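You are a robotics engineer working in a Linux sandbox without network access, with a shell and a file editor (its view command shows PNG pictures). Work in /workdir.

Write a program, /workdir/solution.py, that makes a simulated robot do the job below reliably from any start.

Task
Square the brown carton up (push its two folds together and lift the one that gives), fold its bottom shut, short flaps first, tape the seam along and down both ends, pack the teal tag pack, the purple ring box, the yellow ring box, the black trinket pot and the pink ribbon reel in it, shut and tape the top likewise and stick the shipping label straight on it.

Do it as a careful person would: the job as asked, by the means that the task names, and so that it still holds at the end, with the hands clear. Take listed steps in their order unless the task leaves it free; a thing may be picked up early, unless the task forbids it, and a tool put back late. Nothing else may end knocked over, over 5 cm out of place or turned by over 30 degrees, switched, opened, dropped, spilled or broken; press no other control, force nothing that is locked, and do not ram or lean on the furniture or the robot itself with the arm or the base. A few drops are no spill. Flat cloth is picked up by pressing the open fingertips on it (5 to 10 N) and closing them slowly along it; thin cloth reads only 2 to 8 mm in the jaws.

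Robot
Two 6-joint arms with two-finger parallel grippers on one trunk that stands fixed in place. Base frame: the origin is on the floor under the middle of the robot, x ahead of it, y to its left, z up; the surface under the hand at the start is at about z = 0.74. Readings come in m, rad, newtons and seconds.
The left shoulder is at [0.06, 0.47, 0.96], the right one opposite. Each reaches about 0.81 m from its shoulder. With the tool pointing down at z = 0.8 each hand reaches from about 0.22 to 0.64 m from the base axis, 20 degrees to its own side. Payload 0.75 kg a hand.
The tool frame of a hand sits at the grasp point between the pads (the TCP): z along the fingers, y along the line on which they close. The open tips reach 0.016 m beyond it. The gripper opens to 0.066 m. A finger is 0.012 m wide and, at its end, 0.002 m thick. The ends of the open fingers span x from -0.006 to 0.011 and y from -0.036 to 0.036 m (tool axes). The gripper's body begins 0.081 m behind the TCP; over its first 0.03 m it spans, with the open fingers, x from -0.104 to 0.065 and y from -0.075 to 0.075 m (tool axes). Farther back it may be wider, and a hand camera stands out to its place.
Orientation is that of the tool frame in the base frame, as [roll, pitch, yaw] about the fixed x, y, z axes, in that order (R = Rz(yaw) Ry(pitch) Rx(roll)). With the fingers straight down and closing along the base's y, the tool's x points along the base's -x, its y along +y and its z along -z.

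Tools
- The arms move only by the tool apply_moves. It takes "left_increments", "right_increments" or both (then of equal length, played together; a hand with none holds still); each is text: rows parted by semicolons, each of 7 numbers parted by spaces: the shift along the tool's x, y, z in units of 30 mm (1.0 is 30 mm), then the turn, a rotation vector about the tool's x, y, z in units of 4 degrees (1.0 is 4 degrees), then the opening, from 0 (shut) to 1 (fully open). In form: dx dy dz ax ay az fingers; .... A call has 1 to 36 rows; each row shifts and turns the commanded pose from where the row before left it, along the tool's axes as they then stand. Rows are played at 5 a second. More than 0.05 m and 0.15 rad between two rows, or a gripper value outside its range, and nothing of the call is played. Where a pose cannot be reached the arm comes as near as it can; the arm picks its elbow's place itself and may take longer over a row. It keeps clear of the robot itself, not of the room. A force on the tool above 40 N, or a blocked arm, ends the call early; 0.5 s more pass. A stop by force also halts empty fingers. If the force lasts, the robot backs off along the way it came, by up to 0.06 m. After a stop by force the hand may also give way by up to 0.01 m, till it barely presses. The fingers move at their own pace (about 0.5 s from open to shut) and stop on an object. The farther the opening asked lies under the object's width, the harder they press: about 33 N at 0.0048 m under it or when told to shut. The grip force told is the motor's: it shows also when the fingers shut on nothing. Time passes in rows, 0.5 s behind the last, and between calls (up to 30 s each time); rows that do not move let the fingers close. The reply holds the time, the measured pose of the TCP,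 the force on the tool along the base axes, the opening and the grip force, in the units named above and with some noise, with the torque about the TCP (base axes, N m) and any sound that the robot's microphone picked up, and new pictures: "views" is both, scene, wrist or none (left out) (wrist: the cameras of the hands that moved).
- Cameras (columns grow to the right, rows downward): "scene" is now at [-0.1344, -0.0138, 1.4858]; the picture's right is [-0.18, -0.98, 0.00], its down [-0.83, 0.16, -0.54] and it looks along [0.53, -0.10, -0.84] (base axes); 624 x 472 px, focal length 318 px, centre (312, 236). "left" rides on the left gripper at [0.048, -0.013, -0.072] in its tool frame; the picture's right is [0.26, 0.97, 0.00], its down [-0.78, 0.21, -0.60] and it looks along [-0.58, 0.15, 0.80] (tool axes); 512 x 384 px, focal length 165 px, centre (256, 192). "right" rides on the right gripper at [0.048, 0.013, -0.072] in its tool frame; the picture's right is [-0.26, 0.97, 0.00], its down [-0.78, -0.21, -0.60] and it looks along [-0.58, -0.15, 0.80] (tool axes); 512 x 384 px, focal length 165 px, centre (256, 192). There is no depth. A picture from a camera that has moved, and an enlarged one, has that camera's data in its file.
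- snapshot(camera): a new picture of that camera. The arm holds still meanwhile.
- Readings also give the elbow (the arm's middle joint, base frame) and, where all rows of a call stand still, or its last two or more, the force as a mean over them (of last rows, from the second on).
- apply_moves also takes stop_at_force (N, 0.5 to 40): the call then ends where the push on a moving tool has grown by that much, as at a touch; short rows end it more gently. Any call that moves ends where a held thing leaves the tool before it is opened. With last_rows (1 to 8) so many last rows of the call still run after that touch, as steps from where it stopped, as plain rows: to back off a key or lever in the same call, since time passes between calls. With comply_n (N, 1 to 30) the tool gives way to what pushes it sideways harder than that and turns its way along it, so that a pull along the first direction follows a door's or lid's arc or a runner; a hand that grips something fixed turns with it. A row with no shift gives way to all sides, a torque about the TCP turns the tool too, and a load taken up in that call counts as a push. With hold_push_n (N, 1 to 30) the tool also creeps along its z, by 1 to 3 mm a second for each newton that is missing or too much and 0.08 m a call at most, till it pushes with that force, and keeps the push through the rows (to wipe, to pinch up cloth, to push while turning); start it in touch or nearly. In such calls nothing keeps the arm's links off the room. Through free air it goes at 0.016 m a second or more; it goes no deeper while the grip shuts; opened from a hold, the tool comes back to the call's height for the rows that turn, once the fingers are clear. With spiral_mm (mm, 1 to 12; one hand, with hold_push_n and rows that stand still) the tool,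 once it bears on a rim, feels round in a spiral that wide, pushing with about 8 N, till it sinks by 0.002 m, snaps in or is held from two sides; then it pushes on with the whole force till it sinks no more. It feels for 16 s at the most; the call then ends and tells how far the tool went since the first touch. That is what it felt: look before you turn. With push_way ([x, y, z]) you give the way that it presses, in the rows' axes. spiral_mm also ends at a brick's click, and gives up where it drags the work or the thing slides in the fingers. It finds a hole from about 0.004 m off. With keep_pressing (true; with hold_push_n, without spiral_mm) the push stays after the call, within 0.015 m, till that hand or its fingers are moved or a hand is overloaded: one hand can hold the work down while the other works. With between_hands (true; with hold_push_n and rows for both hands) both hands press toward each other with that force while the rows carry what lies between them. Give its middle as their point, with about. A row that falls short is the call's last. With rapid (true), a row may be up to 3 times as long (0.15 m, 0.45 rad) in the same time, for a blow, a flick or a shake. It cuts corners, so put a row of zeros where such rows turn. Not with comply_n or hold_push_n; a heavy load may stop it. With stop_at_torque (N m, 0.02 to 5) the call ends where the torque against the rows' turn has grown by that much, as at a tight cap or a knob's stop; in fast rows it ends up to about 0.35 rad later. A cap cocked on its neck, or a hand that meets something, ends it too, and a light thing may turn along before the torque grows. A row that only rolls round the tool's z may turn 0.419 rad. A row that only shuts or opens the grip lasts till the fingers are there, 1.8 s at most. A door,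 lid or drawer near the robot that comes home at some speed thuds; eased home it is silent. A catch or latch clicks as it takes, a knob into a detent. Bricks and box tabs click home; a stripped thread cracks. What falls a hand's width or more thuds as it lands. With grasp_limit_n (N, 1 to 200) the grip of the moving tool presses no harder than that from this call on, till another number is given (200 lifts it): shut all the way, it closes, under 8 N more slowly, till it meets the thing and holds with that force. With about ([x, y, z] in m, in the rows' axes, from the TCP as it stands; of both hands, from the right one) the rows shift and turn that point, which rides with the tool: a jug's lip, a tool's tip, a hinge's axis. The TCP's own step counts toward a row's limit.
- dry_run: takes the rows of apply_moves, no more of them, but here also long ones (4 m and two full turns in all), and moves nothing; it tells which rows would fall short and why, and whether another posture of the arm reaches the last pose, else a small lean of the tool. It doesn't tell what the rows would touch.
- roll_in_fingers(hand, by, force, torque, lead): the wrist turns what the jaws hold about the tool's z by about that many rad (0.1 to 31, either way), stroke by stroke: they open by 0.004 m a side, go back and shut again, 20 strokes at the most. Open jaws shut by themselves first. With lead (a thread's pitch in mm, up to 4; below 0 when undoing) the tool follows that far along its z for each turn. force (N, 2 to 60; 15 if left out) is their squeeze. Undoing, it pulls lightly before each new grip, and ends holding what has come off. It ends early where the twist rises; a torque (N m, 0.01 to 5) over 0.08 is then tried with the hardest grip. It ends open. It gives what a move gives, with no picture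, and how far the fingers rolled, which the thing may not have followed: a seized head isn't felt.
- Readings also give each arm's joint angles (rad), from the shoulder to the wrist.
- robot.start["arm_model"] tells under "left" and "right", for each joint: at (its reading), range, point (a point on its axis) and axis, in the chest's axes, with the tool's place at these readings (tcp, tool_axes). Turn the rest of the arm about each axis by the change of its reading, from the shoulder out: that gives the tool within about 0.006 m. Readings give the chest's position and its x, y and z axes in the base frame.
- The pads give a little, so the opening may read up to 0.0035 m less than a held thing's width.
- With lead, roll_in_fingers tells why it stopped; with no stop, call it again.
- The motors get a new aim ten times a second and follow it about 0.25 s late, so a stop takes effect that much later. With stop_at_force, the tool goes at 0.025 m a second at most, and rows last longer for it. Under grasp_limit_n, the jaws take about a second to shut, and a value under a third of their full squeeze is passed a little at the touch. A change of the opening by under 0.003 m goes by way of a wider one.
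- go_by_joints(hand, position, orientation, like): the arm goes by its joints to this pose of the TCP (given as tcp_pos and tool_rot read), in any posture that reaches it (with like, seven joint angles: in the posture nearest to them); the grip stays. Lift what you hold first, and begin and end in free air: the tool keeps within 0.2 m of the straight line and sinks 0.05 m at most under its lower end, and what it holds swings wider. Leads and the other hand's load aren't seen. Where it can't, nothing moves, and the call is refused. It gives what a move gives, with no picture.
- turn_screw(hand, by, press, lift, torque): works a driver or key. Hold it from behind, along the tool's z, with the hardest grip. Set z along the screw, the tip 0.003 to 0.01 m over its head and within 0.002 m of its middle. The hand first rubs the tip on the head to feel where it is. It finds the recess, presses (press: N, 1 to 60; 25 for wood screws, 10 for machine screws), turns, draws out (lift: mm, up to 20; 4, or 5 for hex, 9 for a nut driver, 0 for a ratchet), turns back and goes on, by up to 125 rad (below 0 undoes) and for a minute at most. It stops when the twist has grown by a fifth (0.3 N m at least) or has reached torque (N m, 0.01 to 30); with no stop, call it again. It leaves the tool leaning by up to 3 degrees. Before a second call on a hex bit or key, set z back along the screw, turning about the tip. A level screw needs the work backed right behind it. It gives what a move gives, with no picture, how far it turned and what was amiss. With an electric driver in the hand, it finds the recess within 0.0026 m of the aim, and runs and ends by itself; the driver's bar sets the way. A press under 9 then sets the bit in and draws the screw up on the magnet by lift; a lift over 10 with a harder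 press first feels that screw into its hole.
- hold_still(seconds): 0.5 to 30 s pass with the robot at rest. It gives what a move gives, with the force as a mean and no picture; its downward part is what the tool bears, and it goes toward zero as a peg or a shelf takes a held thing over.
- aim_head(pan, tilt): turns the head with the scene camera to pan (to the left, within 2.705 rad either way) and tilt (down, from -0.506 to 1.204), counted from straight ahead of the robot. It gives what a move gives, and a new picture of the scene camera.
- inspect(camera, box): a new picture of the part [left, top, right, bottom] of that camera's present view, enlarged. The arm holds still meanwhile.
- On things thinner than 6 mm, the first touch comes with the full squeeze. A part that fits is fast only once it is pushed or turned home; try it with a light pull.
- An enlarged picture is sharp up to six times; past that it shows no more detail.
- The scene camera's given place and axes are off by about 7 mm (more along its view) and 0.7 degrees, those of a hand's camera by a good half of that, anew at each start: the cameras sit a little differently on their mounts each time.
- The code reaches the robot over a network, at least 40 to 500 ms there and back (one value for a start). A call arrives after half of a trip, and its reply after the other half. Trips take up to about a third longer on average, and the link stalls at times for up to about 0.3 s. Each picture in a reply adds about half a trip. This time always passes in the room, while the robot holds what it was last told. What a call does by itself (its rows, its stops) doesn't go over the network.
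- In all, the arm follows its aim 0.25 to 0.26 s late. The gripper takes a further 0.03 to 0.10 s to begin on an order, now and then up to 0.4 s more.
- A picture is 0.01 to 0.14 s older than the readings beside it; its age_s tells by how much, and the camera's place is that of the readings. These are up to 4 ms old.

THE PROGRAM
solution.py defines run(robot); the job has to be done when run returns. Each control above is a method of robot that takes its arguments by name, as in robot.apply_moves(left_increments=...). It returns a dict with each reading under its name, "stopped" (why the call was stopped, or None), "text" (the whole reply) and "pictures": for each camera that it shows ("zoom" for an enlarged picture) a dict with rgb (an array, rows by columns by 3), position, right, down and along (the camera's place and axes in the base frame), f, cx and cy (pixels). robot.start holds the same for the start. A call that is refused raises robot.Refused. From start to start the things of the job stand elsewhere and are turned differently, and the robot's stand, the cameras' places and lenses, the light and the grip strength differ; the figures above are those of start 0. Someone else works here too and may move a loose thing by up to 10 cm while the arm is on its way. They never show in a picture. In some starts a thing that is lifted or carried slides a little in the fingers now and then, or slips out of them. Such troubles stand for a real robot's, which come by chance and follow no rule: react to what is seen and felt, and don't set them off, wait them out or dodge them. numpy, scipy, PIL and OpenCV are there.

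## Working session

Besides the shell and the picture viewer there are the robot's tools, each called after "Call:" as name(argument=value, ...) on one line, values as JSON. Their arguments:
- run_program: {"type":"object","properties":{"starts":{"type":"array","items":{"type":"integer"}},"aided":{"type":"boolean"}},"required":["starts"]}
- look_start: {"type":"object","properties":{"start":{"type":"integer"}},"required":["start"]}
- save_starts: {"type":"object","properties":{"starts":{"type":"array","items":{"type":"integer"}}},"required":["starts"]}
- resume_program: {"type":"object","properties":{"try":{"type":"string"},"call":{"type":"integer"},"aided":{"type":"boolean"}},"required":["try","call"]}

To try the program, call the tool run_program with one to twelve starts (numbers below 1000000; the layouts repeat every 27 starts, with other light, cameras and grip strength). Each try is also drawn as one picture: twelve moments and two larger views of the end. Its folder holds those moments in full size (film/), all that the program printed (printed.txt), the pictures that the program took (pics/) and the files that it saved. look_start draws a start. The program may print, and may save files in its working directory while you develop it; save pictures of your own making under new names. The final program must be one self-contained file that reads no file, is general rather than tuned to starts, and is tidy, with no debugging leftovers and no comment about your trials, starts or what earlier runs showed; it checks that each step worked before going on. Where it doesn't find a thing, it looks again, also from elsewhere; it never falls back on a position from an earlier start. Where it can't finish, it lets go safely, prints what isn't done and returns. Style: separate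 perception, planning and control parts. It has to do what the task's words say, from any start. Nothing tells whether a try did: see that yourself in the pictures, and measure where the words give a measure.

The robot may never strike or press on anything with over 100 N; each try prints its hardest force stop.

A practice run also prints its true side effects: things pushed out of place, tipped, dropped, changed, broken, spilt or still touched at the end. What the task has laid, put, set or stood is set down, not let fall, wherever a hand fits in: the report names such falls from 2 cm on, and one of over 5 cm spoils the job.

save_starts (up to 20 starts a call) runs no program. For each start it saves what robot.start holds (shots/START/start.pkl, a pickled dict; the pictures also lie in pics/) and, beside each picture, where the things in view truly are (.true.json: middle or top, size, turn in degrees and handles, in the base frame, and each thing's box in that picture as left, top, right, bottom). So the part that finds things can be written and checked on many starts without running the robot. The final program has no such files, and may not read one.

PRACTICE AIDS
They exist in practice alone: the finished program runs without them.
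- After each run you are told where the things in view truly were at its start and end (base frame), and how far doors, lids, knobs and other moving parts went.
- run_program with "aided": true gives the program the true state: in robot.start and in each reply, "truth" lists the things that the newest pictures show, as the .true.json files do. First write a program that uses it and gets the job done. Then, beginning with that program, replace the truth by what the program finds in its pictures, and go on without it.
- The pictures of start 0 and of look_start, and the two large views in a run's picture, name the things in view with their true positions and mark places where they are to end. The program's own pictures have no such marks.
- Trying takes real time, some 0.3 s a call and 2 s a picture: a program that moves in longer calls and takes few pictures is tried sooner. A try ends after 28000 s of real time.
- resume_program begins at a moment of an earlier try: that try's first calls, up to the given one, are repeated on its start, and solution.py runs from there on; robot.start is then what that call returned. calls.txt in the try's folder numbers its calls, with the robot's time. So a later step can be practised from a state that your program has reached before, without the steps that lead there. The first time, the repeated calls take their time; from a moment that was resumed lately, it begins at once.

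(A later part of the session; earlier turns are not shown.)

Call:
run_program(starts=[99,100,101,102,103,104,105,106,107,108,109,110])

```text
start 99: the program ran to its end; ended at 1506 s after 644 calls; force stops 0; side effects: none; picture: runs/102_start99/film.png
truly, at the start (base frame, m): brown carton middle [0.427, -0.148, 0.742], turned -92.0 degrees; teal tag pack middle [0.484, 0.114, 0.76], turned -89.0 degrees; brown carton inside top [0.388, -0.147, 0.818], turned -92.0 degrees; purple ring box middle [0.312, 0.161, 0.768], turned -89.0 degrees; yellow ring box middle [0.314, 0.061, 0.768], turned -89.0 degrees; black trinket pot middle [0.399, 0.163, 0.771], turned -89.0 degrees; pink ribbon reel middle [0.401, 0.063, 0.761], turned -89.0 degrees; shipping label middle [0.649, 0.077, 0.815], turned -84.0 degrees; black work board middle [0.398, 0.113, 0.744], turned -89.0 degrees; yellow t-shirt middle [0.586, 0.3, 0.773]; brown carton left bottom flap middle [0.349, -0.11, 0.748], turned to 0.0 degrees (shut 90.0, open 0.0); brown carton front bottom flap middle [0.344, -0.145, 0.742], turned to 0.0 degrees (shut 90.0, open 0.0); brown carton back bottom flap middle [0.338, -0.295, 0.751], turned to 0.0 degrees (shut 90.0, open 0.0); brown carton left wall middle [0.429, -0.113, 0.748], turned to 2.0 degrees (shut 90.0, open 0.0); brown carton back wall middle [0.421, -0.298, 0.751], turned to 178.0 degrees (shut 90.0, open 0.0); brown carton left top flap middle [0.509, -0.116, 0.748], turned to 0.0 degrees (shut 90.0, open 0.0)
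truly, at the end (base frame, m): brown carton middle [0.39, -0.031, 0.787], turned -2.0 degrees; brown carton inside top [0.387, -0.108, 0.748], turned -2.0 degrees; black trinket pot middle [0.45, -0.067, 0.77], turned -89.0 degrees; pink ribbon reel middle [0.433, -0.152, 0.76], turned 133.0 degrees; shipping label middle [0.392, -0.082, 0.835], turned -91.0 degrees; red tape gun middle [0.492, -0.534, 0.769], turned -5.0 degrees; brown carton back wall middle [0.39, -0.185, 0.787], turned to 92.6 degrees (shut 90.0, open 0.0); brown carton back top flap middle [0.392, -0.147, 0.833], turned to 89.8 degrees (shut 90.0, open 0.0)
truly, parts that move: brown carton left bottom flap turns from 90 (shut) to 0 (open) degrees: 0 at the start, -45.1 to 119.4 on the way, 89.7 at the end; brown carton front bottom flap turns from 90 (shut) to 0 (open) degrees: 0 at the start, -66.7 to 90.5 on the way, 90 at the end; brown carton back bottom flap turns from 90 (shut) to 0 (open) degrees: 0 at the start, -98.3 to 90.4 on the way, 90 at the end; brown carton left wall turns from 90 (shut) to 0 (open) degrees: 2 at the start, 2 to 135 on the way, 87.4 at the end; brown carton back wall turns from 90 (shut) to 0 (open) degrees: 178 at the start, 45 to 178 on the way, 92.6 at the end; brown carton left top flap turns from 90 (shut) to 0 (open) degrees: 0 at the start, -59.4 to 116.5 on the way, 89.9 at the end; brown carton front top flap turns from 90 (shut) to 0 (open) degrees: 0 at the start, -100.7 to 90.5 on the way, 90.3 at the end; brown carton back top flap turns from 90 (shut) to 0 (open) degrees: 0 at the start, -100.6 to 90.3 on the way, 89.8 at the end
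The label lies 1 degrees askew, 3 mm from its spot.
The carton is packed, taped and labelled.

start 100: the program ran to its end; ended at 1238 s after 657 calls; force stops 0; side effects: none; picture: runs/102_start100/film.png
truly, at the start (base frame, m): brown carton middle [0.442, -0.047, 0.742], turned -119.0 degrees; teal tag pack middle [0.498, 0.207, 0.76], turned -91.0 degrees; brown carton inside top [0.407, -0.028, 0.818], turned -119.0 degrees; purple ring box middle [0.328, 0.261, 0.768], turned -91.0 degrees; yellow ring box middle [0.326, 0.161, 0.768], turned -91.0 degrees; black trinket pot middle [0.415, 0.259, 0.771], turned -91.0 degrees; pink ribbon reel middle [0.413, 0.159, 0.761], turned -91.0 degrees; shipping label middle [0.616, 0.187, 0.815], turned -70.0 degrees; black work board middle [0.412, 0.209, 0.744], turned -91.0 degrees; brown carton back bottom flap middle [0.297, -0.138, 0.751], turned to 0.0 degrees (shut 90.0, open 0.0); brown carton front bottom flap middle [0.368, -0.007, 0.742], turned to 0.0 degrees (shut 90.0, open 0.0); brown carton left bottom flap middle [0.389, 0.022, 0.748], turned to 0.0 degrees (shut 90.0, open 0.0); brown carton back wall middle [0.37, -0.179, 0.751], turned to 178.0 degrees (shut 90.0, open 0.0); yellow t-shirt middle [0.586, 0.399, 0.773]; brown carton left wall middle [0.459, -0.016, 0.748], turned to 2.0 degrees (shut 90.0, open 0.0); brown carton back top flap middle [0.444, -0.219, 0.751], turned to 0.0 degrees (shut 90.0, open 0.0)
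truly, at the end (base frame, m): brown carton middle [0.383, -0.031, 0.787], turned -2.0 degrees; brown carton inside top [0.38, -0.108, 0.748], turned -2.0 degrees; pink ribbon reel middle [0.426, -0.149, 0.76], turned -93.0 degrees; shipping label middle [0.384, -0.077, 0.835], turned -92.0 degrees; red tape gun middle [0.478, -0.429, 0.769], turned -1.0 degrees; brown carton back wall middle [0.382, -0.185, 0.787], turned to 92.4 degrees (shut 90.0, open 0.0); brown carton back top flap middle [0.384, -0.147, 0.833], turned to 90.0 degrees (shut 90.0, open 0.0)
truly, parts that move: brown carton back bottom flap turns from 90 (shut) to 0 (open) degrees: 0 at the start, -97.2 to 90.4 on the way, 90 at the end; brown carton front bottom flap turns from 90 (shut) to 0 (open) degrees: 0 at the start, -69.1 to 90.5 on the way, 90 at the end; brown carton left bottom flap turns from 90 (shut) to 0 (open) degrees: 0 at the start, -45.7 to 118 on the way, 89.7 at the end; brown carton back wall turns from 90 (shut) to 0 (open) degrees: 178 at the start, 45 to 178 on the way, 92.4 at the end; brown carton left wall turns from 90 (shut) to 0 (open) degrees: 2 at the start, 2 to 135 on the way, 87.6 at the end; brown carton back top flap turns from 90 (shut) to 0 (open) degrees: 0 at the start, -98.3 to 90.3 on the way, 90 at the end; brown carton front top flap turns from 90 (shut) to 0 (open) degrees: 0 at the start, -100.3 to 90.6 on the way, 90.3 at the end; brown carton left top flap turns from 90 (shut) to 0 (open) degrees: 0 at the start, -61.2 to 119.2 on the way, 90 at the end
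Trying again, as the teal tag pack is no longer where it was seen.
The label lies 0 degrees askew, 2 mm from its spot.
The carton is packed, taped and labelled.

start 101: the program ran to its end; ended at 306 s after 179 calls; force stops 0; side effects: none; picture: runs/102_start101/film.png
truly, at the start (base frame, m): teal tag pack middle [0.357, 0.171, 0.76], turned 0.0 degrees; brown carton inside top [0.386, -0.208, 0.818], turned -84.0 degrees; purple ring box middle [0.308, 0.0, 0.768], turned 0.0 degrees; yellow ring box middle [0.408, 0.0, 0.768], turned 0.0 degrees; black trinket pot middle [0.308, 0.087, 0.771], turned 0.0 degrees; pink ribbon reel middle [0.408, 0.087, 0.761], turned 0.0 degrees; shipping label middle [0.589, 0.022, 0.815], turned -64.0 degrees; brown carton back bottom flap middle [0.358, -0.362, 0.751], turned to 0.0 degrees (shut 90.0, open 0.0); brown carton back wall middle [0.441, -0.353, 0.751], turned to 178.0 degrees (shut 90.0, open 0.0); black work board middle [0.358, 0.085, 0.744], turned 0.0 degrees; brown carton back top flap middle [0.525, -0.344, 0.751], turned to 0.0 degrees (shut 90.0, open 0.0); brown carton front bottom flap middle [0.342, -0.212, 0.742], turned to 0.0 degrees (shut 90.0, open 0.0); brown carton left bottom flap middle [0.343, -0.177, 0.748], turned to 0.0 degrees (shut 90.0, open 0.0); brown carton left wall middle [0.422, -0.169, 0.748], turned to 2.0 degrees (shut 90.0, open 0.0); brown carton front top flap middle [0.509, -0.195, 0.742], turned to 0.0 degrees (shut 90.0, open 0.0); brown carton left top flap middle [0.502, -0.16, 0.748], turned to 0.0 degrees (shut 90.0, open 0.0)
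truly, at the end (base frame, m): brown carton middle [0.446, -0.185, 0.742], turned -84.0 degrees; teal tag pack middle [0.357, 0.171, 0.76], turned 0.0 degrees; brown carton inside top [0.407, -0.189, 0.818], turned -84.0 degrees; purple ring box middle [0.308, 0.0, 0.768], turned 0.0 degrees; yellow ring box middle [0.408, 0.0, 0.768], turned 0.0 degrees; black trinket pot middle [0.308, 0.087, 0.771], turned 0.0 degrees; pink ribbon reel middle [0.408, 0.087, 0.761], turned 0.0 degrees; shipping label middle [0.589, 0.022, 0.815], turned -64.0 degrees; brown carton back bottom flap middle [0.379, -0.343, 0.751], turned to 0.0 degrees (shut 90.0, open 0.0); red tape gun middle [0.476, -0.575, 0.769], turned 8.0 degrees; brown carton back wall middle [0.463, -0.334, 0.751], turned to 178.0 degrees (shut 90.0, open 0.0)
truly, parts that move: brown carton back bottom flap turns from 90 (shut) to 0 (open) degrees: 0 at the start, 0 to 0 on the way, 0 at the end; brown carton back wall turns from 90 (shut) to 0 (open) degrees: 178 at the start, 178 to 178 on the way, 178 at the end; brown carton back top flap turns from 90 (shut) to 0 (open) degrees: 0 at the start, 0 to 0 on the way, 0 at the end; brown carton front bottom flap turns from 90 (shut) to 0 (open) degrees: 0 at the start, 0 to 0.1 on the way, 0.1 at the end; brown carton left bottom flap turns from 90 (shut) to 0 (open) degrees: 0 at the start, -47.5 to 0 on the way, -22.4 at the end; brown carton left wall turns from 90 (shut) to 0 (open) degrees: 2 at the start, 2 to 2 on the way, 2 at the end; brown carton front top flap turns from 90 (shut) to 0 (open) degrees: 0 at the start, 0 to 0.1 on the way, 0.1 at the end; brown carton left top flap turns from 90 (shut) to 0 (open) degrees: 0 at the start, 0 to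 0 on the way, 0 at the end
Not done: square the carton up; shut and tape the bottom; turn the carton over; open the top; pack the teal tag pack; pack the purple ring box; pack the yellow ring box; pack the black trinket pot; pack the pink ribbon reel; shut and tape the top; stick the label on; put the tape gun back.

start 102: the program ran to its end; ended at 937 s after 445 calls; force stops 0; side effects: none; picture: runs/102_start102/film.png
truly, at the start (base frame, m): brown carton middle [0.405, -0.078, 0.742], turned -82.0 degrees; teal tag pack middle [0.54, 0.162, 0.76], turned -90.0 degrees; brown carton inside top [0.365, -0.083, 0.818], turned -82.0 degrees; purple ring box middle [0.369, 0.212, 0.768], turned -90.0 degrees; yellow ring box middle [0.369, 0.112, 0.768], turned -90.0 degrees; black trinket pot middle [0.456, 0.212, 0.771], turned -90.0 degrees; pink ribbon reel middle [0.456, 0.112, 0.761], turned -90.0 degrees; shipping label middle [0.638, 0.165, 0.815], turned -86.0 degrees; black work board middle [0.454, 0.162, 0.744], turned -90.0 degrees; brown carton front bottom flap middle [0.321, -0.089, 0.742], turned to 0.0 degrees (shut 90.0, open 0.0); brown carton left bottom flap middle [0.321, -0.054, 0.748], turned to 0.0 degrees (shut 90.0, open 0.0); brown carton back bottom flap middle [0.342, -0.238, 0.751], turned to 0.0 degrees (shut 90.0, open 0.0); brown carton left wall middle [0.4, -0.043, 0.748], turned to 2.0 degrees (shut 90.0, open 0.0); brown carton back wall middle [0.425, -0.226, 0.751], turned to 178.0 degrees (shut 90.0, open 0.0); yellow t-shirt middle [0.635, 0.35, 0.773]; brown carton left top flap middle [0.479, -0.032, 0.748], turned to 0.0 degrees (shut 90.0, open 0.0)
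truly, at the end (base frame, m): brown carton middle [0.362, -0.171, 0.787], turned 1.0 degrees; teal tag pack middle [0.3, -0.087, 0.762], turned -91.0 degrees; brown carton inside top [0.363, -0.247, 0.748], turned 1.0 degrees; purple ring box middle [0.369, 0.212, 0.768], turned -90.0 degrees; yellow ring box middle [0.369, 0.112, 0.768], turned -90.0 degrees; black trinket pot middle [0.456, 0.212, 0.771], turned -90.0 degrees; pink ribbon reel middle [0.456, 0.112, 0.761], turned -90.0 degrees; shipping label middle [0.638, 0.165, 0.815], turned -86.0 degrees; brown carton back top flap middle [0.366, -0.356, 0.855], turned to -56.4 degrees (shut 90.0, open 0.0); brown carton left top flap middle [0.234, -0.25, 0.863], turned to -27.3 degrees (shut 90.0, open 0.0); brown carton back wall middle [0.366, -0.324, 0.788], turned to 90.2 degrees (shut 90.0, open 0.0); brown carton left wall middle [0.252, -0.25, 0.788], turned to 89.8 degrees (shut 90.0, open 0.0); brown carton back bottom flap middle [0.365, -0.286, 0.742], turned to 89.8 degrees (shut 90.0, open 0.0); brown carton left bottom flap middle [0.29, -0.249, 0.746], turned to 89.8 degrees (shut 90.0, open 0.0); brown carton right top flap middle [0.497, -0.244, 0.861], turned to -33.6 degrees (shut 90.0, open 0.0); brown carton front top flap middle [0.361, -0.139, 0.855], turned to -55.0 degrees (shut 90.0, open 0.0)
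truly, parts that move: brown carton front bottom flap turns from 90 (shut) to 0 (open) degrees: 0 at the start, -68.2 to 90.5 on the way, 90.1 at the end; brown carton left bottom flap turns from 90 (shut) to 0 (open) degrees: 0 at the start, -44.2 to 120.6 on the way, 89.8 at the end; brown carton back bottom flap turns from 90 (shut) to 0 (open) degrees: 0 at the start, -97.5 to 90.3 on the way, 89.8 at the end; brown carton left wall turns from 90 (shut) to 0 (open) degrees: 2 at the start, 2 to 135 on the way, 89.8 at the end; brown carton back wall turns from 90 (shut) to 0 (open) degrees: 178 at the start, 45 to 178 on the way, 90.2 at the end; brown carton left top flap turns from 90 (shut) to 0 (open) degrees: 0 at the start, -56.3 to 0 on the way, -27.3 at the end; brown carton back top flap turns from 90 (shut) to 0 (open) degrees: 0 at the start, -102.4 to 2.4 on the way, -56.4 at the end; brown carton front top flap turns from 90 (shut) to 0 (open) degrees: 0 at the start, -100.3 to 13.4 on the way, -55 at the end
Trying again, as a move ended early: stopped in row 8 (right hand): the held thing left the tool; the commanded pose is now the measured one.
Trying again, as the teal tag pack is no longer where it was seen.
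Trying again, as the teal tag pack is not in the fingers.
Trying again, as the teal tag pack is no longer where it was seen.
Trying again, as the teal tag pack is not in the fingers.
Trying again, as the teal tag pack is not in the fingers.
Trying again, as the teal tag pack is not in the fingers.
Not done: pack the teal tag pack; pack the purple ring box; pack the yellow ring box; pack the black trinket pot; pack the pink ribbon reel; shut and tape the top; stick the label on; put the tape gun back.

start 103: the program ran to its end; ended at 1562 s after 726 calls; force stops 0; side effects: none; picture: runs/102_start103/film.png
truly, at the start (base frame, m): teal tag pack middle [0.54, 0.112, 0.76], turned -90.0 degrees; brown carton inside top [0.445, -0.185, 0.818], turned -81.0 degrees; purple ring box middle [0.369, 0.162, 0.768], turned -90.0 degrees; yellow ring box middle [0.369, 0.062, 0.768], turned -90.0 degrees; black trinket pot middle [0.456, 0.162, 0.771], turned -90.0 degrees; pink ribbon reel middle [0.456, 0.062, 0.761], turned -90.0 degrees; shipping label middle [0.636, 0.115, 0.815], turned -95.0 degrees; brown carton front bottom flap middle [0.401, -0.192, 0.742], turned to 0.0 degrees (shut 90.0, open 0.0); brown carton back bottom flap middle [0.426, -0.34, 0.751], turned to 0.0 degrees (shut 90.0, open 0.0); brown carton left bottom flap middle [0.4, -0.157, 0.748], turned to 0.0 degrees (shut 90.0, open 0.0); brown carton back wall middle [0.508, -0.327, 0.751], turned to 178.0 degrees (shut 90.0, open 0.0); brown carton left wall middle [0.478, -0.144, 0.748], turned to 2.0 degrees (shut 90.0, open 0.0); brown carton front top flap middle [0.567, -0.165, 0.742], turned to 0.0 degrees (shut 90.0, open 0.0); brown carton back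 top flap middle [0.591, -0.313, 0.751], turned to 0.0 degrees (shut 90.0, open 0.0); brown carton left top flap middle [0.557, -0.131, 0.748], turned to 0.0 degrees (shut 90.0, open 0.0); red tape gun middle [0.532, -0.502, 0.769], turned 3.0 degrees
truly, at the end (base frame, m): brown carton middle [0.387, -0.031, 0.787], turned -3.0 degrees; brown carton inside top [0.383, -0.108, 0.748], turned -3.0 degrees; pink ribbon reel middle [0.425, -0.147, 0.76], turned -93.0 degrees; shipping label middle [0.387, -0.083, 0.835], turned -92.0 degrees; red tape gun middle [0.536, -0.502, 0.769], turned 0.0 degrees; brown carton back wall middle [0.385, -0.185, 0.787], turned to 92.6 degrees (shut 90.0, open 0.0); brown carton back top flap middle [0.387, -0.147, 0.833], turned to 89.9 degrees (shut 90.0, open 0.0)
truly, parts that move: brown carton front bottom flap turns from 90 (shut) to 0 (open) degrees: 0 at the start, -68.8 to 90.5 on the way, 90 at the end; brown carton back bottom flap turns from 90 (shut) to 0 (open) degrees: 0 at the start, -96.6 to 90.4 on the way, 90 at the end; brown carton left bottom flap turns from 90 (shut) to 0 (open) degrees: 0 at the start, -45.4 to 123.1 on the way, 89.7 at the end; brown carton back wall turns from 90 (shut) to 0 (open) degrees: 178 at the start, 45 to 178 on the way, 92.6 at the end; brown carton left wall turns from 90 (shut) to 0 (open) degrees: 2 at the start, 2 to 135 on the way, 87.4 at the end; brown carton front top flap turns from 90 (shut) to 0 (open) degrees: 0 at the start, -101.9 to 90.3 on the way, 90.3 at the end; brown carton back top flap turns from 90 (shut) to 0 (open) degrees: 0 at the start, -99.9 to 90.3 on the way, 89.9 at the end; brown carton left top flap turns from 90 (shut) to 0 (open) degrees: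 0 at the start, -57.5 to 121.3 on the way, 90 at the end
Trying again, as the left flap does not go down.
The label lies 0 degrees askew, 3 mm from its spot.
The carton is packed, taped and labelled.

start 104: the program ran to its end; ended at 1273 s after 644 calls; force stops 0; side effects: none; picture: runs/102_start104/film.png
truly, at the start (base frame, m): brown carton middle [0.438, -0.166, 0.742], turned -68.0 degrees; teal tag pack middle [0.49, 0.112, 0.76], turned -90.0 degrees; brown carton inside top [0.401, -0.181, 0.818], turned -68.0 degrees; purple ring box middle [0.319, 0.162, 0.768], turned -90.0 degrees; yellow ring box middle [0.319, 0.062, 0.768], turned -90.0 degrees; black trinket pot middle [0.406, 0.162, 0.771], turned -90.0 degrees; pink ribbon reel middle [0.406, 0.062, 0.761], turned -90.0 degrees; shipping label middle [0.652, 0.088, 0.815], turned -80.0 degrees; brown carton left bottom flap middle [0.351, -0.163, 0.748], turned to 0.0 degrees (shut 90.0, open 0.0); brown carton front bottom flap middle [0.36, -0.197, 0.742], turned to 0.0 degrees (shut 90.0, open 0.0); brown carton left wall middle [0.425, -0.133, 0.748], turned to 2.0 degrees (shut 90.0, open 0.0); brown carton back bottom flap middle [0.415, -0.336, 0.751], turned to 0.0 degrees (shut 90.0, open 0.0); black work board middle [0.404, 0.112, 0.744], turned -90.0 degrees; brown carton back wall middle [0.493, -0.305, 0.751], turned to 178.0 degrees (shut 90.0, open 0.0); brown carton left top flap middle [0.499, -0.104, 0.748], turned to 0.0 degrees (shut 90.0, open 0.0); brown carton front top flap middle [0.516, -0.135, 0.742], turned to 0.0 degrees (shut 90.0, open 0.0)
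truly, at the end (base frame, m): brown carton middle [0.387, -0.029, 0.787], turned -4.0 degrees; brown carton inside top [0.381, -0.106, 0.748], turned -4.0 degrees; black trinket pot middle [0.445, -0.069, 0.77], turned -5.0 degrees; pink ribbon reel middle [0.426, -0.154, 0.76], turned 116.0 degrees; shipping label middle [0.387, -0.076, 0.835], turned -94.0 degrees; red tape gun middle [0.484, -0.532, 0.769], turned -5.0 degrees; brown carton back wall middle [0.382, -0.183, 0.787], turned to 92.6 degrees (shut 90.0, open 0.0); brown carton back top flap middle [0.385, -0.145, 0.833], turned to 89.8 degrees (shut 90.0, open 0.0)
truly, parts that move: brown carton left bottom flap turns from 90 (shut) to 0 (open) degrees: 0 at the start, -45.8 to 120.7 on the way, 89.7 at the end; brown carton front bottom flap turns from 90 (shut) to 0 (open) degrees: 0 at the start, -69.4 to 90.6 on the way, 90 at the end; brown carton left wall turns from 90 (shut) to 0 (open) degrees: 2 at the start, 2 to 135 on the way, 87.4 at the end; brown carton back bottom flap turns from 90 (shut) to 0 (open) degrees: 0 at the start, -96.3 to 90.4 on the way, 90 at the end; brown carton back wall turns from 90 (shut) to 0 (open) degrees: 178 at the start, 45 to 178 on the way, 92.6 at the end; brown carton left top flap turns from 90 (shut) to 0 (open) degrees: 0 at the start, -56.6 to 119.7 on the way, 89.9 at the end; brown carton front top flap turns from 90 (shut) to 0 (open) degrees: 0 at the start, -102 to 90.5 on the way, 90.3 at the end; brown carton back top flap turns from 90 (shut) to 0 (open) degrees: 0 at the start, -100.6 to 90.3 on the way, 89.8 at the end
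The label lies 0 degrees askew, 2 mm from its spot.
The carton is packed, taped and labelled.

start 105: the program ran to its end; ended at 1359 s after 679 calls; force stops 0; side effects: none; picture: runs/102_start105/film.png
truly, at the start (base frame, m): brown carton middle [0.432, -0.053, 0.742], turned -95.0 degrees; teal tag pack middle [0.49, 0.212, 0.76], turned -90.0 degrees; brown carton inside top [0.392, -0.05, 0.818], turned -95.0 degrees; purple ring box middle [0.319, 0.262, 0.768], turned -90.0 degrees; yellow ring box middle [0.319, 0.162, 0.768], turned -90.0 degrees; black trinket pot middle [0.406, 0.262, 0.771], turned -90.0 degrees; pink ribbon reel middle [0.406, 0.162, 0.761], turned -90.0 degrees; shipping label middle [0.624, 0.216, 0.815], turned -85.0 degrees; brown carton front bottom flap middle [0.348, -0.046, 0.742], turned to 0.0 degrees (shut 90.0, open 0.0); brown carton left bottom flap middle [0.355, -0.011, 0.748], turned to 0.0 degrees (shut 90.0, open 0.0); brown carton back bottom flap middle [0.336, -0.195, 0.751], turned to 0.0 degrees (shut 90.0, open 0.0); brown carton left wall middle [0.435, -0.018, 0.748], turned to 2.0 degrees (shut 90.0, open 0.0); black work board middle [0.404, 0.212, 0.744], turned -90.0 degrees; brown carton back wall middle [0.42, -0.202, 0.751], turned to 178.0 degrees (shut 90.0, open 0.0); brown carton front top flap middle [0.516, -0.059, 0.742], turned to 0.0 degrees (shut 90.0, open 0.0); brown carton left top flap middle [0.514, -0.024, 0.748], turned to 0.0 degrees (shut 90.0, open 0.0)
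truly, at the end (base frame, m): brown carton middle [0.4, -0.022, 0.787], turned -2.0 degrees; brown carton inside top [0.397, -0.099, 0.748], turned -2.0 degrees; pink ribbon reel middle [0.434, -0.137, 0.76], turned -92.0 degrees; shipping label middle [0.4, -0.069, 0.835], turned -92.0 degrees; red tape gun middle [0.476, -0.416, 0.769], turned -4.0 degrees; brown carton back wall middle [0.4, -0.176, 0.787], turned to 92.6 degrees (shut 90.0, open 0.0)
truly, parts that move: brown carton front bottom flap turns from 90 (shut) to 0 (open) degrees: 0 at the start, -67.5 to 90.5 on the way, 90 at the end; brown carton left bottom flap turns from 90 (shut) to 0 (open) degrees: 0 at the start, -45.2 to 120.9 on the way, 89.7 at the end; brown carton back bottom flap turns from 90 (shut) to 0 (open) degrees: 0 at the start, -98.6 to 90.3 on the way, 90 at the end; brown carton left wall turns from 90 (shut) to 0 (open) degrees: 2 at the start, 2 to 135 on the way, 87.4 at the end; brown carton back wall turns from 90 (shut) to 0 (open) degrees: 178 at the start, 45 to 178 on the way, 92.6 at the end; brown carton front top flap turns from 90 (shut) to 0 (open) degrees: 0 at the start, -102.1 to 90.6 on the way, 90.3 at the end; brown carton left top flap turns from 90 (shut) to 0 (open) degrees: 0 at the start, -56.6 to 118.6 on the way, 89.9 at the end; brown carton back top flap turns from 90 (shut) to 0 (open) degrees: 0 at the start, -99.7 to 90.3 on the way, 89.8 at the end
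The label lies 0 degrees askew, 1 mm from its spot.
The carton is packed, taped and labelled.

start 106: the program ran to its end; ended at 1401 s after 713 calls; force stops 0; side effects: none; picture: runs/102_start106/film.png
truly, at the start (base frame, m): brown carton middle [0.471, -0.129, 0.742], turned -101.0 degrees; teal tag pack middle [0.536, 0.164, 0.76], turned -89.0 degrees; brown carton inside top [0.432, -0.122, 0.818], turned -101.0 degrees; purple ring box middle [0.363, 0.209, 0.768], turned -89.0 degrees; yellow ring box middle [0.366, 0.109, 0.768], turned -89.0 degrees; black trinket pot middle [0.45, 0.211, 0.771], turned -89.0 degrees; pink ribbon reel middle [0.453, 0.112, 0.761], turned -89.0 degrees; shipping label middle [0.657, 0.162, 0.815], turned -72.0 degrees; brown carton left bottom flap middle [0.399, -0.08, 0.748], turned to 0.0 degrees (shut 90.0, open 0.0); brown carton front bottom flap middle [0.389, -0.113, 0.742], turned to 0.0 degrees (shut 90.0, open 0.0); black work board middle [0.45, 0.161, 0.744], turned -89.0 degrees; brown carton left wall middle [0.478, -0.095, 0.748], turned to 2.0 degrees (shut 90.0, open 0.0); brown carton back bottom flap middle [0.361, -0.261, 0.751], turned to 0.0 degrees (shut 90.0, open 0.0); brown carton back wall middle [0.443, -0.276, 0.751], turned to 178.0 degrees (shut 90.0, open 0.0); yellow t-shirt middle [0.636, 0.349, 0.773]; brown carton left top flap middle [0.556, -0.11, 0.748], turned to 0.0 degrees (shut 90.0, open 0.0)
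truly, at the end (base frame, m): brown carton middle [0.383, -0.03, 0.787], turned -4.0 degrees; brown carton inside top [0.377, -0.107, 0.748], turned -4.0 degrees; pink ribbon reel middle [0.418, -0.146, 0.76], turned -92.0 degrees; shipping label middle [0.383, -0.077, 0.835], turned -94.0 degrees; red tape gun middle [0.539, -0.483, 0.769], turned -2.0 degrees; brown carton back wall middle [0.378, -0.184, 0.787], turned to 92.4 degrees (shut 90.0, open 0.0); brown carton back top flap middle [0.38, -0.146, 0.833], turned to 89.9 degrees (shut 90.0, open 0.0)
truly, parts that move: brown carton left bottom flap turns from 90 (shut) to 0 (open) degrees: 0 at the start, -48 to 117.9 on the way, 89.7 at the end; brown carton front bottom flap turns from 90 (shut) to 0 (open) degrees: 0 at the start, -69.4 to 90.4 on the way, 90 at the end; brown carton left wall turns from 90 (shut) to 0 (open) degrees: 2 at the start, 2 to 135 on the way, 87.6 at the end; brown carton back bottom flap turns from 90 (shut) to 0 (open) degrees: 0 at the start, -99.1 to 90.3 on the way, 90 at the end; brown carton back wall turns from 90 (shut) to 0 (open) degrees: 178 at the start, 45 to 178 on the way, 92.4 at the end; brown carton left top flap turns from 90 (shut) to 0 (open) degrees: 0 at the start, -52.8 to 116.9 on the way, 89.9 at the end; brown carton front top flap turns from 90 (shut) to 0 (open) degrees: 0 at the start, -102.2 to 90.3 on the way, 90.2 at the end; brown carton back top flap turns from 90 (shut) to 0 (open) degrees: 0 at the start, -100.1 to 90.3 on the way, 89.9 at the end
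Trying again, as a move ended early: the arm did not follow.
The label lies 1 degrees askew, 2 mm from its spot.
The carton is packed, taped and labelled.

start 107: the program ran to its end; ended at 1315 s after 681 calls; force stops 0; side effects: none; picture: runs/102_start107/film.png
truly, at the start (base frame, m): brown carton middle [0.486, -0.151, 0.742], turned -72.0 degrees; teal tag pack middle [0.536, 0.162, 0.76], turned -91.0 degrees; brown carton inside top [0.449, -0.163, 0.818], turned -72.0 degrees; purple ring box middle [0.366, 0.214, 0.768], turned -91.0 degrees; yellow ring box middle [0.364, 0.114, 0.768], turned -91.0 degrees; black trinket pot middle [0.453, 0.213, 0.771], turned -91.0 degrees; pink ribbon reel middle [0.451, 0.113, 0.761], turned -91.0 degrees; shipping label middle [0.66, 0.133, 0.815], turned -70.0 degrees; brown carton left bottom flap middle [0.399, -0.142, 0.748], turned to 0.0 degrees (shut 90.0, open 0.0); brown carton front bottom flap middle [0.407, -0.177, 0.742], turned to 0.0 degrees (shut 90.0, open 0.0); brown carton left wall middle [0.476, -0.118, 0.748], turned to 2.0 degrees (shut 90.0, open 0.0); black work board middle [0.45, 0.163, 0.744], turned -91.0 degrees; brown carton back bottom flap middle [0.453, -0.319, 0.751], turned to 0.0 degrees (shut 90.0, open 0.0); brown carton left top flap middle [0.552, -0.093, 0.748], turned to 0.0 degrees (shut 90.0, open 0.0); brown carton front top flap middle [0.566, -0.125, 0.742], turned to 0.0 degrees (shut 90.0, open 0.0); brown carton back wall middle [0.533, -0.294, 0.751], turned to 178.0 degrees (shut 90.0, open 0.0)
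truly, at the end (base frame, m): brown carton middle [0.386, -0.022, 0.787], turned -2.0 degrees; brown carton inside top [0.383, -0.099, 0.748], turned -2.0 degrees; pink ribbon reel middle [0.428, -0.141, 0.76], turned -94.0 degrees; shipping label middle [0.384, -0.073, 0.835], turned -91.0 degrees; red tape gun middle [0.529, -0.496, 0.769], turned -1.0 degrees; brown carton back wall middle [0.385, -0.176, 0.787], turned to 92.0 degrees (shut 90.0, open 0.0); brown carton back top flap middle [0.386, -0.137, 0.833], turned to 89.9 degrees (shut 90.0, open 0.0)
truly, parts that move: brown carton left bottom flap turns from 90 (shut) to 0 (open) degrees: 0 at the start, -45 to 123.6 on the way, 89.7 at the end; brown carton front bottom flap turns from 90 (shut) to 0 (open) degrees: 0 at the start, -71.4 to 90.3 on the way, 90 at the end; brown carton left wall turns from 90 (shut) to 0 (open) degrees: 2 at the start, 2 to 135 on the way, 88 at the end; brown carton back bottom flap turns from 90 (shut) to 0 (open) degrees: 0 at the start, -96.6 to 90.3 on the way, 90 at the end; brown carton left top flap turns from 90 (shut) to 0 (open) degrees: 0 at the start, -58.8 to 117.6 on the way, 89.9 at the end; brown carton front top flap turns from 90 (shut) to 0 (open) degrees: 0 at the start, -101.7 to 90.6 on the way, 90.3 at the end; brown carton back wall turns from 90 (shut) to 0 (open) degrees: 178 at the start, 45 to 178 on the way, 92 at the end; brown carton back top flap turns from 90 (shut) to 0 (open) degrees: 0 at the start, -98.9 to 90.3 on the way, 89.9 at the end
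Trying again, as the purple ring box is no longer where it was seen.
The label lies 1 degrees askew, 3 mm from its spot.
The carton is packed, taped and labelled.

start 108: the program ran to its end; ended at 709 s after 353 calls; force stops 0; side effects: none; picture: runs/102_start108/film.png
truly, at the start (base frame, m): brown carton middle [0.386, -0.152, 0.742], turned -96.0 degrees; teal tag pack middle [0.49, 0.112, 0.76], turned -90.0 degrees; brown carton inside top [0.346, -0.148, 0.818], turned -96.0 degrees; purple ring box middle [0.319, 0.162, 0.768], turned -90.0 degrees; yellow ring box middle [0.319, 0.062, 0.768], turned -90.0 degrees; black trinket pot middle [0.406, 0.162, 0.771], turned -90.0 degrees; pink ribbon reel middle [0.406, 0.062, 0.761], turned -90.0 degrees; shipping label middle [0.627, 0.111, 0.815], turned -84.0 degrees; brown carton left bottom flap middle [0.31, -0.109, 0.748], turned to 0.0 degrees (shut 90.0, open 0.0); brown carton front bottom flap middle [0.302, -0.143, 0.742], turned to 0.0 degrees (shut 90.0, open 0.0); black work board middle [0.404, 0.112, 0.744], turned -90.0 degrees; brown carton left wall middle [0.389, -0.117, 0.748], turned to 2.0 degrees (shut 90.0, open 0.0); brown carton back bottom flap middle [0.286, -0.292, 0.751], turned to 0.0 degrees (shut 90.0, open 0.0); brown carton back wall middle [0.37, -0.301, 0.751], turned to 178.0 degrees (shut 90.0, open 0.0); brown carton left top flap middle [0.469, -0.126, 0.748], turned to 0.0 degrees (shut 90.0, open 0.0); brown carton front top flap middle [0.469, -0.161, 0.742], turned to 0.0 degrees (shut 90.0, open 0.0)
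truly, at the end (base frame, m): brown carton middle [0.358, -0.012, 0.861], turned -177.0 degrees; teal tag pack middle [0.49, 0.112, 0.76], turned -90.0 degrees; brown carton inside top [0.362, -0.089, 0.901], turned -177.0 degrees; purple ring box middle [0.319, 0.162, 0.768], turned -90.0 degrees; yellow ring box middle [0.319, 0.062, 0.768], turned -90.0 degrees; black trinket pot middle [0.406, 0.162, 0.771], turned -90.0 degrees; pink ribbon reel middle [0.406, 0.062, 0.761], turned -90.0 degrees; shipping label middle [0.627, 0.111, 0.815], turned -84.0 degrees; brown carton back wall middle [0.36, -0.166, 0.861], turned to 92.4 degrees (shut 90.0, open 0.0); brown carton back bottom flap middle [0.358, -0.136, 0.931], turned to 50.5 degrees (shut 90.0, open 0.0); brown carton right bottom flap middle [0.285, -0.095, 0.904], turned to 88.7 degrees (shut 90.0, open 0.0); red tape gun middle [0.583, -0.576, 0.789], turned -48.0 degrees; brown carton back top flap middle [0.36, -0.166, 0.778], turned to 0.2 degrees (shut 90.0, open 0.0); brown carton right wall middle [0.247, -0.095, 0.861], turned to 87.6 degrees (shut 90.0, open 0.0)
truly, parts that move: brown carton left bottom flap turns from 90 (shut) to 0 (open) degrees: 0 at the start, -45.8 to 121.8 on the way, 88.7 at the end; brown carton front bottom flap turns from 90 (shut) to 0 (open) degrees: 0 at the start, -72.4 to 90.5 on the way, 52.8 at the end; brown carton left wall turns from 90 (shut) to 0 (open) degrees: 2 at the start, 2 to 135 on the way, 87.6 at the end; brown carton back bottom flap turns from 90 (shut) to 0 (open) degrees: 0 at the start, -96.3 to 90.4 on the way, 50.5 at the end; brown carton back wall turns from 90 (shut) to 0 (open) degrees: 178 at the start, 45 to 178 on the way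, 92.4 at the end; brown carton left top flap turns from 90 (shut) to 0 (open) degrees: 0 at the start, -1.4 to 0 on the way, -1 at the end; brown carton front top flap turns from 90 (shut) to 0 (open) degrees: 0 at the start, 0 to 15.2 on the way, 3.4 at the end; brown carton back top flap turns from 90 (shut) to 0 (open) degrees: 0 at the start, -4.1 to 4.8 on the way, 0.2 at the end
Trying again, as a move ended early: stopped in row 12 (right hand): the held thing left the tool; the commanded pose is now the measured one.
Trying again, as a move ended early: stopped in row 13 (right hand): the held thing left the tool; the commanded pose is now the measured one.
Trying again, as the tape gun is not to be seen.
Trying again, as the tape gun is not to be seen.
Trying again, as the tape gun is not to be seen.
Trying again, as the tape gun is not to be seen.
Trying again, as the tape gun is not to be seen.
Trying again, as the tape gun is not to be seen.
Trying again, as the tape gun is not to be seen.
Trying again, as the tape gun is not to be seen.
Trying again, as the tape gun is not to be seen.
Trying again, as the tape gun is not to be seen.
Trying again, as the tape gun is not to be seen.
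Trying again, as the tape gun is not to be seen.
Trying again, as the tape gun is not to be seen.
Trying again, as the tape gun is not to be seen.
Not done: shut and tape the bottom; turn the carton over; open the top; pack the teal tag pack; pack the purple ring box; pack the yellow ring box; pack the black trinket pot; pack the pink ribbon reel; shut and tape the top; stick the label on; put the tape gun back.

start 109: the program ran to its end; ended at 140 s after 88 calls; force stops 0; side effects: none; picture: runs/102_start109/film.png
truly, at the start (base frame, m): teal tag pack middle [0.533, 0.158, 0.76], turned -90.0 degrees; brown carton inside top [0.406, -0.13, 0.818], turned -62.0 degrees; purple ring box middle [0.362, 0.207, 0.768], turned -90.0 degrees; yellow ring box middle [0.362, 0.107, 0.768], turned -90.0 degrees; black trinket pot middle [0.449, 0.208, 0.771], turned -90.0 degrees; pink ribbon reel middle [0.449, 0.108, 0.761], turned -90.0 degrees; shipping label middle [0.657, 0.11, 0.815], turned -68.0 degrees; brown carton left bottom flap middle [0.354, -0.118, 0.748], turned to 0.0 degrees (shut 90.0, open 0.0); brown carton front bottom flap middle [0.367, -0.151, 0.742], turned to 0.0 degrees (shut 90.0, open 0.0); brown carton left wall middle [0.424, -0.08, 0.748], turned to 2.0 degrees (shut 90.0, open 0.0); brown carton left top flap middle [0.495, -0.043, 0.748], turned to 0.0 degrees (shut 90.0, open 0.0); brown carton back bottom flap middle [0.437, -0.283, 0.751], turned to 0.0 degrees (shut 90.0, open 0.0); brown carton back wall middle [0.511, -0.244, 0.751], turned to 178.0 degrees (shut 90.0, open 0.0)
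truly, at the end (base frame, m): brown carton middle [0.441, -0.111, 0.742], turned -62.0 degrees; teal tag pack middle [0.533, 0.158, 0.76], turned -90.0 degrees; brown carton inside top [0.406, -0.13, 0.818], turned -62.0 degrees; purple ring box middle [0.362, 0.207, 0.768], turned -90.0 degrees; yellow ring box middle [0.362, 0.107, 0.768], turned -90.0 degrees; black trinket pot middle [0.449, 0.208, 0.771], turned -90.0 degrees; pink ribbon reel middle [0.449, 0.108, 0.761], turned -90.0 degrees; shipping label middle [0.657, 0.11, 0.815], turned -68.0 degrees; brown carton back bottom flap middle [0.437, -0.283, 0.751], turned to 0.0 degrees (shut 90.0, open 0.0); brown carton right bottom flap middle [0.457, -0.312, 0.744], turned to -0.0 degrees (shut 90.0, open 0.0); red tape gun middle [0.534, -0.438, 0.769], turned -3.0 degrees
truly, parts that move: brown carton left bottom flap turns from 90 (shut) to 0 (open) degrees: 0 at the start, 0 to 0 on the way, 0 at the end; brown carton front bottom flap turns from 90 (shut) to 0 (open) degrees: 0 at the start, 0 to 0 on the way, 0 at the end; brown carton left wall turns from 90 (shut) to 0 (open) degrees: 2 at the start, 2 to 2 on the way, 2 at the end; brown carton left top flap turns from 90 (shut) to 0 (open) degrees: 0 at the start, 0 to 0 on the way, 0 at the end; brown carton back bottom flap turns from 90 (shut) to 0 (open) degrees: 0 at the start, 0 to 0 on the way, 0 at the end; brown carton back wall turns from 90 (shut) to 0 (open) degrees: 178 at the start, 178 to 178 on the way, 178 at the end; brown carton back top flap turns from 90 (shut) to 0 (open) degrees: 0 at the start, 0 to 0 on the way, 0 at the end; brown carton front top flap turns from 90 (shut) to 0 (open) degrees: 0 at the start, 0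 to 0 on the way, 0 at the end
Trying again, as the pink ribbon reel is not to be seen.
Trying again, as the pink ribbon reel is not to be seen.
Not done: find the things; square the carton up; shut and tape the bottom; turn the carton over; open the top; pack the teal tag pack; pack the purple ring box; pack the yellow ring box; pack the black trinket pot; pack the pink ribbon reel; shut and tape the top; stick the label on; put the tape gun back.

start 110: the program ran to its end; ended at 1360 s after 681 calls; force stops 0; side effects: none; picture: runs/102_start110/film.png
truly, at the start (base frame, m): teal tag pack middle [0.377, 0.068, 0.76], turned 177.0 degrees; brown carton inside top [0.423, -0.145, 0.818], turned -116.0 degrees; purple ring box middle [0.435, 0.236, 0.768], turned 177.0 degrees; yellow ring box middle [0.335, 0.241, 0.768], turned 177.0 degrees; black trinket pot middle [0.431, 0.149, 0.771], turned 177.0 degrees; pink ribbon reel middle [0.331, 0.154, 0.761], turned 177.0 degrees; shipping label middle [0.59, 0.075, 0.815], turned -90.0 degrees; brown carton back bottom flap middle [0.317, -0.261, 0.751], turned to 0.0 degrees (shut 90.0, open 0.0); brown carton front bottom flap middle [0.383, -0.126, 0.742], turned to 0.0 degrees (shut 90.0, open 0.0); brown carton back wall middle [0.393, -0.297, 0.751], turned to 178.0 degrees (shut 90.0, open 0.0); brown carton left bottom flap middle [0.402, -0.096, 0.748], turned to 0.0 degrees (shut 90.0, open 0.0); brown carton left wall middle [0.474, -0.131, 0.748], turned to 2.0 degrees (shut 90.0, open 0.0); black work board middle [0.381, 0.154, 0.744], turned 177.0 degrees; brown carton back top flap middle [0.468, -0.334, 0.751], turned to 0.0 degrees (shut 90.0, open 0.0);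 brown carton front top flap middle [0.534, -0.199, 0.742], turned to 0.0 degrees (shut 90.0, open 0.0); brown carton left top flap middle [0.545, -0.166, 0.748], turned to 0.0 degrees (shut 90.0, open 0.0)
truly, at the end (base frame, m): brown carton middle [0.384, -0.026, 0.787], turned -4.0 degrees; brown carton inside top [0.378, -0.103, 0.748], turned -4.0 degrees; pink ribbon reel middle [0.422, -0.147, 0.76], turned 173.0 degrees; shipping label middle [0.378, -0.076, 0.835], turned -94.0 degrees; red tape gun middle [0.487, -0.506, 0.769], turned -5.0 degrees; brown carton back wall middle [0.38, -0.18, 0.787], turned to 92.6 degrees (shut 90.0, open 0.0); brown carton back top flap middle [0.382, -0.142, 0.833], turned to 89.9 degrees (shut 90.0, open 0.0)
truly, parts that move: brown carton back bottom flap turns from 90 (shut) to 0 (open) degrees: 0 at the start, -98.7 to 90.4 on the way, 90 at the end; brown carton front bottom flap turns from 90 (shut) to 0 (open) degrees: 0 at the start, -67.4 to 90.7 on the way, 90 at the end; brown carton back wall turns from 90 (shut) to 0 (open) degrees: 178 at the start, 45 to 178 on the way, 92.6 at the end; brown carton left bottom flap turns from 90 (shut) to 0 (open) degrees: 0 at the start, -44.4 to 116.9 on the way, 89.7 at the end; brown carton left wall turns from 90 (shut) to 0 (open) degrees: 2 at the start, 2 to 135 on the way, 87.4 at the end; brown carton back top flap turns from 90 (shut) to 0 (open) degrees: 0 at the start, -99.5 to 90.3 on the way, 89.9 at the end; brown carton front top flap turns from 90 (shut) to 0 (open) degrees: 0 at the start, -99.2 to 90.3 on the way, 90.3 at the end; brown carton left top flap turns from 90 (shut) to 0 (open) degrees: 0 at the start, -51.1 to 118 on the way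, 90 at the end
Trying again, as the black trinket pot is no longer where it was seen.
The label lies 0 degrees askew, 5 mm from its spot.
The carton is packed, taped and labelled.
```

```bash
cd /workdir
for s in 101 109; do ls runs/102_start$s/pics/*.png | xargs -n1 basename | sed 's/.png//; s/_right/r/; s/_left/l/; s/_zoom/z/' | tr '\n' ' '; echo; echo; done; sed -n '/^COLOURS/,/^class Thing/p' src/e_things.py;  sed -n '/^GOODS/,$p' src/e_things.py
```

```text
000l 000r 000_scene 001_scene 004l 005r 009l 010r 014l 015r 019l 020r 024l 025r 029l 030r 033z 034z 035z 036z 038z 039z 040z 041z 042z 043z 044z 046z 047z 048z 051z 063z 066z 077z 080z 091z 094z 104z 107z 118z 124z 139z 141z 151z 154z 164z 166z 176z 178z 188z 191z 200z 203z 

000l 000r 000_scene 001_scene 005l 006r 010l 011r 014l 015r 019l 020r 024l 025r 029l 030r 032z 033z 034z 035z 037z 039z 042l 044z 047z 049l 052z 054z 057l 059z 062z 064l 068r 072z 073z 075z 078l 080z 083z 085l 088z 090z 092l 095z 097z 100l 104r 

COLOURS = {'teal': (37, 172, 162), 'purple': (168, 129, 222), 'yellow': (230, 197, 60), 'red': (196, 48, 57),
           'white': (235, 228, 224), 'grey': (153, 138, 122)}


def likeness(rgb, colour):
    """How much (0 to 1) white-balanced pixels have the named colour, in light or in some shade."""
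    ratios = np.log(rgb + 20) - np.log(np.array(COLOURS[colour]) + 20)
    light = ratios.mean(-1)
    cast = np.linalg.norm(ratios - light[..., None], axis=-1)
    plain = colour in ('white', 'grey')
    return np.exp(-(cast / (0.12 if plain else 0.3)) ** 2 - (light / (0.3 if plain else 0.7)) ** 2).astype(np.float32)


def band_mean(values, inner, outer):
    """The mean over a ring about each cell."""
    distance = np.hypot(*np.mgrid[-int(outer):int(outer) + 1, -int(outer):int(outer) + 1])
    band = ((distance >= inner) & (distance <= outer)).astype(np.float32)
    return cv2.filter2D(values, -1, band / band.sum())


def fit_rigid(edges, figure, guess, reach, swing):
    """The frame near the guess in which a figure that stands level fits best, and the quality of that fit."""
    match = Match(edges, lambda values: figure.placed(level(*values, guess.p[2])),
                  (*guess.p[:2], guess.yaw), (reach + 0.01, reach + 0.01, swing + 0.001))
    match.solve(match.places(reach, swing, 2))
    note(match, quiet=True)  # DEV
    return level(*match.values, guess.p[2]), match.quality


class Thing:
GOODS = [Good('teal tag pack', 0.075, 0.045, 0.024, False, 'teal', 'teal'),
         Good('purple ring box', 0.051, 0.051, 0.04, False, 'grey', 'purple'),
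         Good('yellow ring box', 0.051, 0.051, 0.04, False, 'grey', 'yellow'),
         Good('black trinket pot', 0.049, 0.049, 0.046, True, 'red', 'red'),
         Good('pink ribbon reel', 0.052, 0.052, 0.026, True, 'white', 'white')]
BOARD_HALF, BOARD_HEIGHT = vec(0.1, 0.125, 0), 0.008
BOARD = Figure.oblong(*2 * BOARD_HALF[:2], BOARD_HEIGHT)

LABEL_LENGTH, LABEL_WIDTH, FEEDER_HEIGHT = 0.114, 0.076, 0.075
LABEL = Thing('shipping label', Figure.oblong(LABEL_LENGTH, LABEL_WIDTH, 0), 0, 0.036, 'white', 'white', 0.04, rad(50), 0.52)
FEEDER = (Figure.block(vec(-0.045, -0.06, -FEEDER_HEIGHT), vec(0.075, 0.06, 0))  # from the label on it
          + Figure.block(vec(-LABEL_LENGTH, -LABEL_WIDTH, -0.06) / 2, vec(LABEL_LENGTH, LABEL_WIDTH, 0) / 2))


def label_shade(picture, label):
    """How much darker it is just before the label's near edge than farther off; an edge that stands up casts a shadow."""
    red = np.median(picture.sample(grid(label, vec(-0.02, 0) - LABEL_LENGTH / 2, (-0.03, 0.03), 0.001))[..., 0], 0)
    return 1 - red[-7:].min() / np.median(red[:8])


# The tape gun's frame has its origin amid the roller, x from the handle to the roll, z along the roller.
HUB = vec(-0.106, 0.059, 0)
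GUN_FIGURE = (Figure.drum(HUB, 0.054, 0.024) + Figure.ring(HUB + 0.024 * Z, 0.037) + Figure.drum(0 * Z, 0.0118, 0.0245)
              + Figure.block(vec(-0.2945, 0.0225, -0.016), vec(-0.172, 0.0435, 0.016))
              + Figure(panels=[(vec(-0.195, 0.02, -0.027), 0.195 * X, 0.055 * Y)]))
GUN_LYING = Pose(0.029 * Z - HUB)  # the gun's frame, from the table under its hub
GUN = Thing('tape gun', GUN_FIGURE.placed(GUN_LYING), 0.053, 0.034, 'red', 'red', 0.015, rad(50))

HANDLE = Thing('handle', None, 0, 0.012, 'red', 'red', 0, 0)
HANDLE_MIDDLE = vec(-0.24, 0.033, 0)
GUN_WHOLE = (GUN_FIGURE + Figure.ring(HUB - 0.024 * Z, 0.037)
             + Figure.loop([(x, y, -0.029) for x, y in ((-0.003, -0.005), (-0.05, 0.004), (-0.19, 0.02), (-0.19, 0.075), (-0.084, 0.07))])
             + Figure(panels=[(HUB + vec(-0.04, -0.04, z), 0.08 * X, 0.08 * Y) for z in (-0.024, 0.024)]))


def fallen_gun(picture, centre, reach):
    """The frame of the tape gun where it has fallen, on either side and perhaps propped up, and the fit's quality."""
    def resting(values):
        frame = level(*values[:3], TABLE + 0.029) @ Pose(R=turn(Y, values[3]) @ turn(X, values[4])) @ Pose(-HANDLE_MIDDLE)
        ray = picture.pose.p - frame.at(HUB)
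        return frame.shifted((TABLE - frame.at(GUN_WHOLE.lines)[..., 2].min()) * ray / ray[2])

    edges, matches = Edges(picture), []
    for _, point in HANDLE.patches(picture, vec(*centre[:2], TABLE + 0.035), reach):
        for roll in (0, math.pi):
            match = Match(edges, lambda values: GUN_WHOLE.placed(resting(values)), (*point[:2], 0, 0, roll), (0.1, 0.1, 4, 0.2, 0.2))
            matches.append(match.solve(match.places(0.06, math.pi, 2)))
    results = [(0, None, 0.0)]
    for match in sorted(matches, key=lambda match: match.score)[-2:]:
        flat, starts = match.values, [match.values]
        for tilts in itertools.product((-0.2, 0, 0.2), repeat=2):
            match.guess = flat + (0, 0, 0, *tilts)
            starts += match.places(0.025, 0.15, 1)
        match.guess = flat
        match.solve(sorted(starts, key=match.rough)[-3:])
        results.append((match.score, resting(match.values), match.quality))
        note(match, quiet=match.quality < 0.3); print('  fallen', flat.round(2), match.values.round(2), round(match.score), round(match.quality, 2))  # DEV
    return max(results, key=lambda result: result[0])[1:]


# What the right hand's camera sees of the gun when it's held.
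GUN_FACE = (Figure.ring(HUB + 0.024 * Z, 0.054) + Figure.ring(HUB + 0.024 * Z, 0.0375) + Figure.ring(HUB + 0.029 * Z, 0.013)
            + Figure(Figure.panel(vec(-0.225, 0.0225, 0.015), 0.021 * Y, 0.058 * X, sides=3).lines))
GUN_HELD = Pose((-0.192, 0.033, -0.002), tool_axes(vec(cos(36), 0, -sin(36)), -Y)).inv()  # its usual frame in the tool's


def gun_in_hand(picture, tool):
    """The held gun's frame in the tool's, and the quality of the fit."""
    def slipped(values):
        return Pose(R=GUN_HELD.R) @ nudge(values) @ Pose(-GUN_HELD.inv().p)

    match = Match(Edges(picture), lambda values: GUN_FACE.placed(tool @ slipped(values)), np.zeros(6),
                  (0.008, 0.002, 0.005, 0.12, 0.15, 0.12))
    trials = [vec(shift, 0, 0, -twist * swing, rise, swing) for shift in (-0.005, 0, 0.005, 0.01) for twist in (0, 0.5, 1)
              for rise in np.arange(-0.32, 0.1, 0.04) for swing in np.arange(-0.2, 0.21, 0.04)]
    match.solve(sorted(trials, key=match.rough)[-5:])
    note(match, quiet=match.quality > 0.55)  # DEV
    return slipped(match.values), match.quality
```

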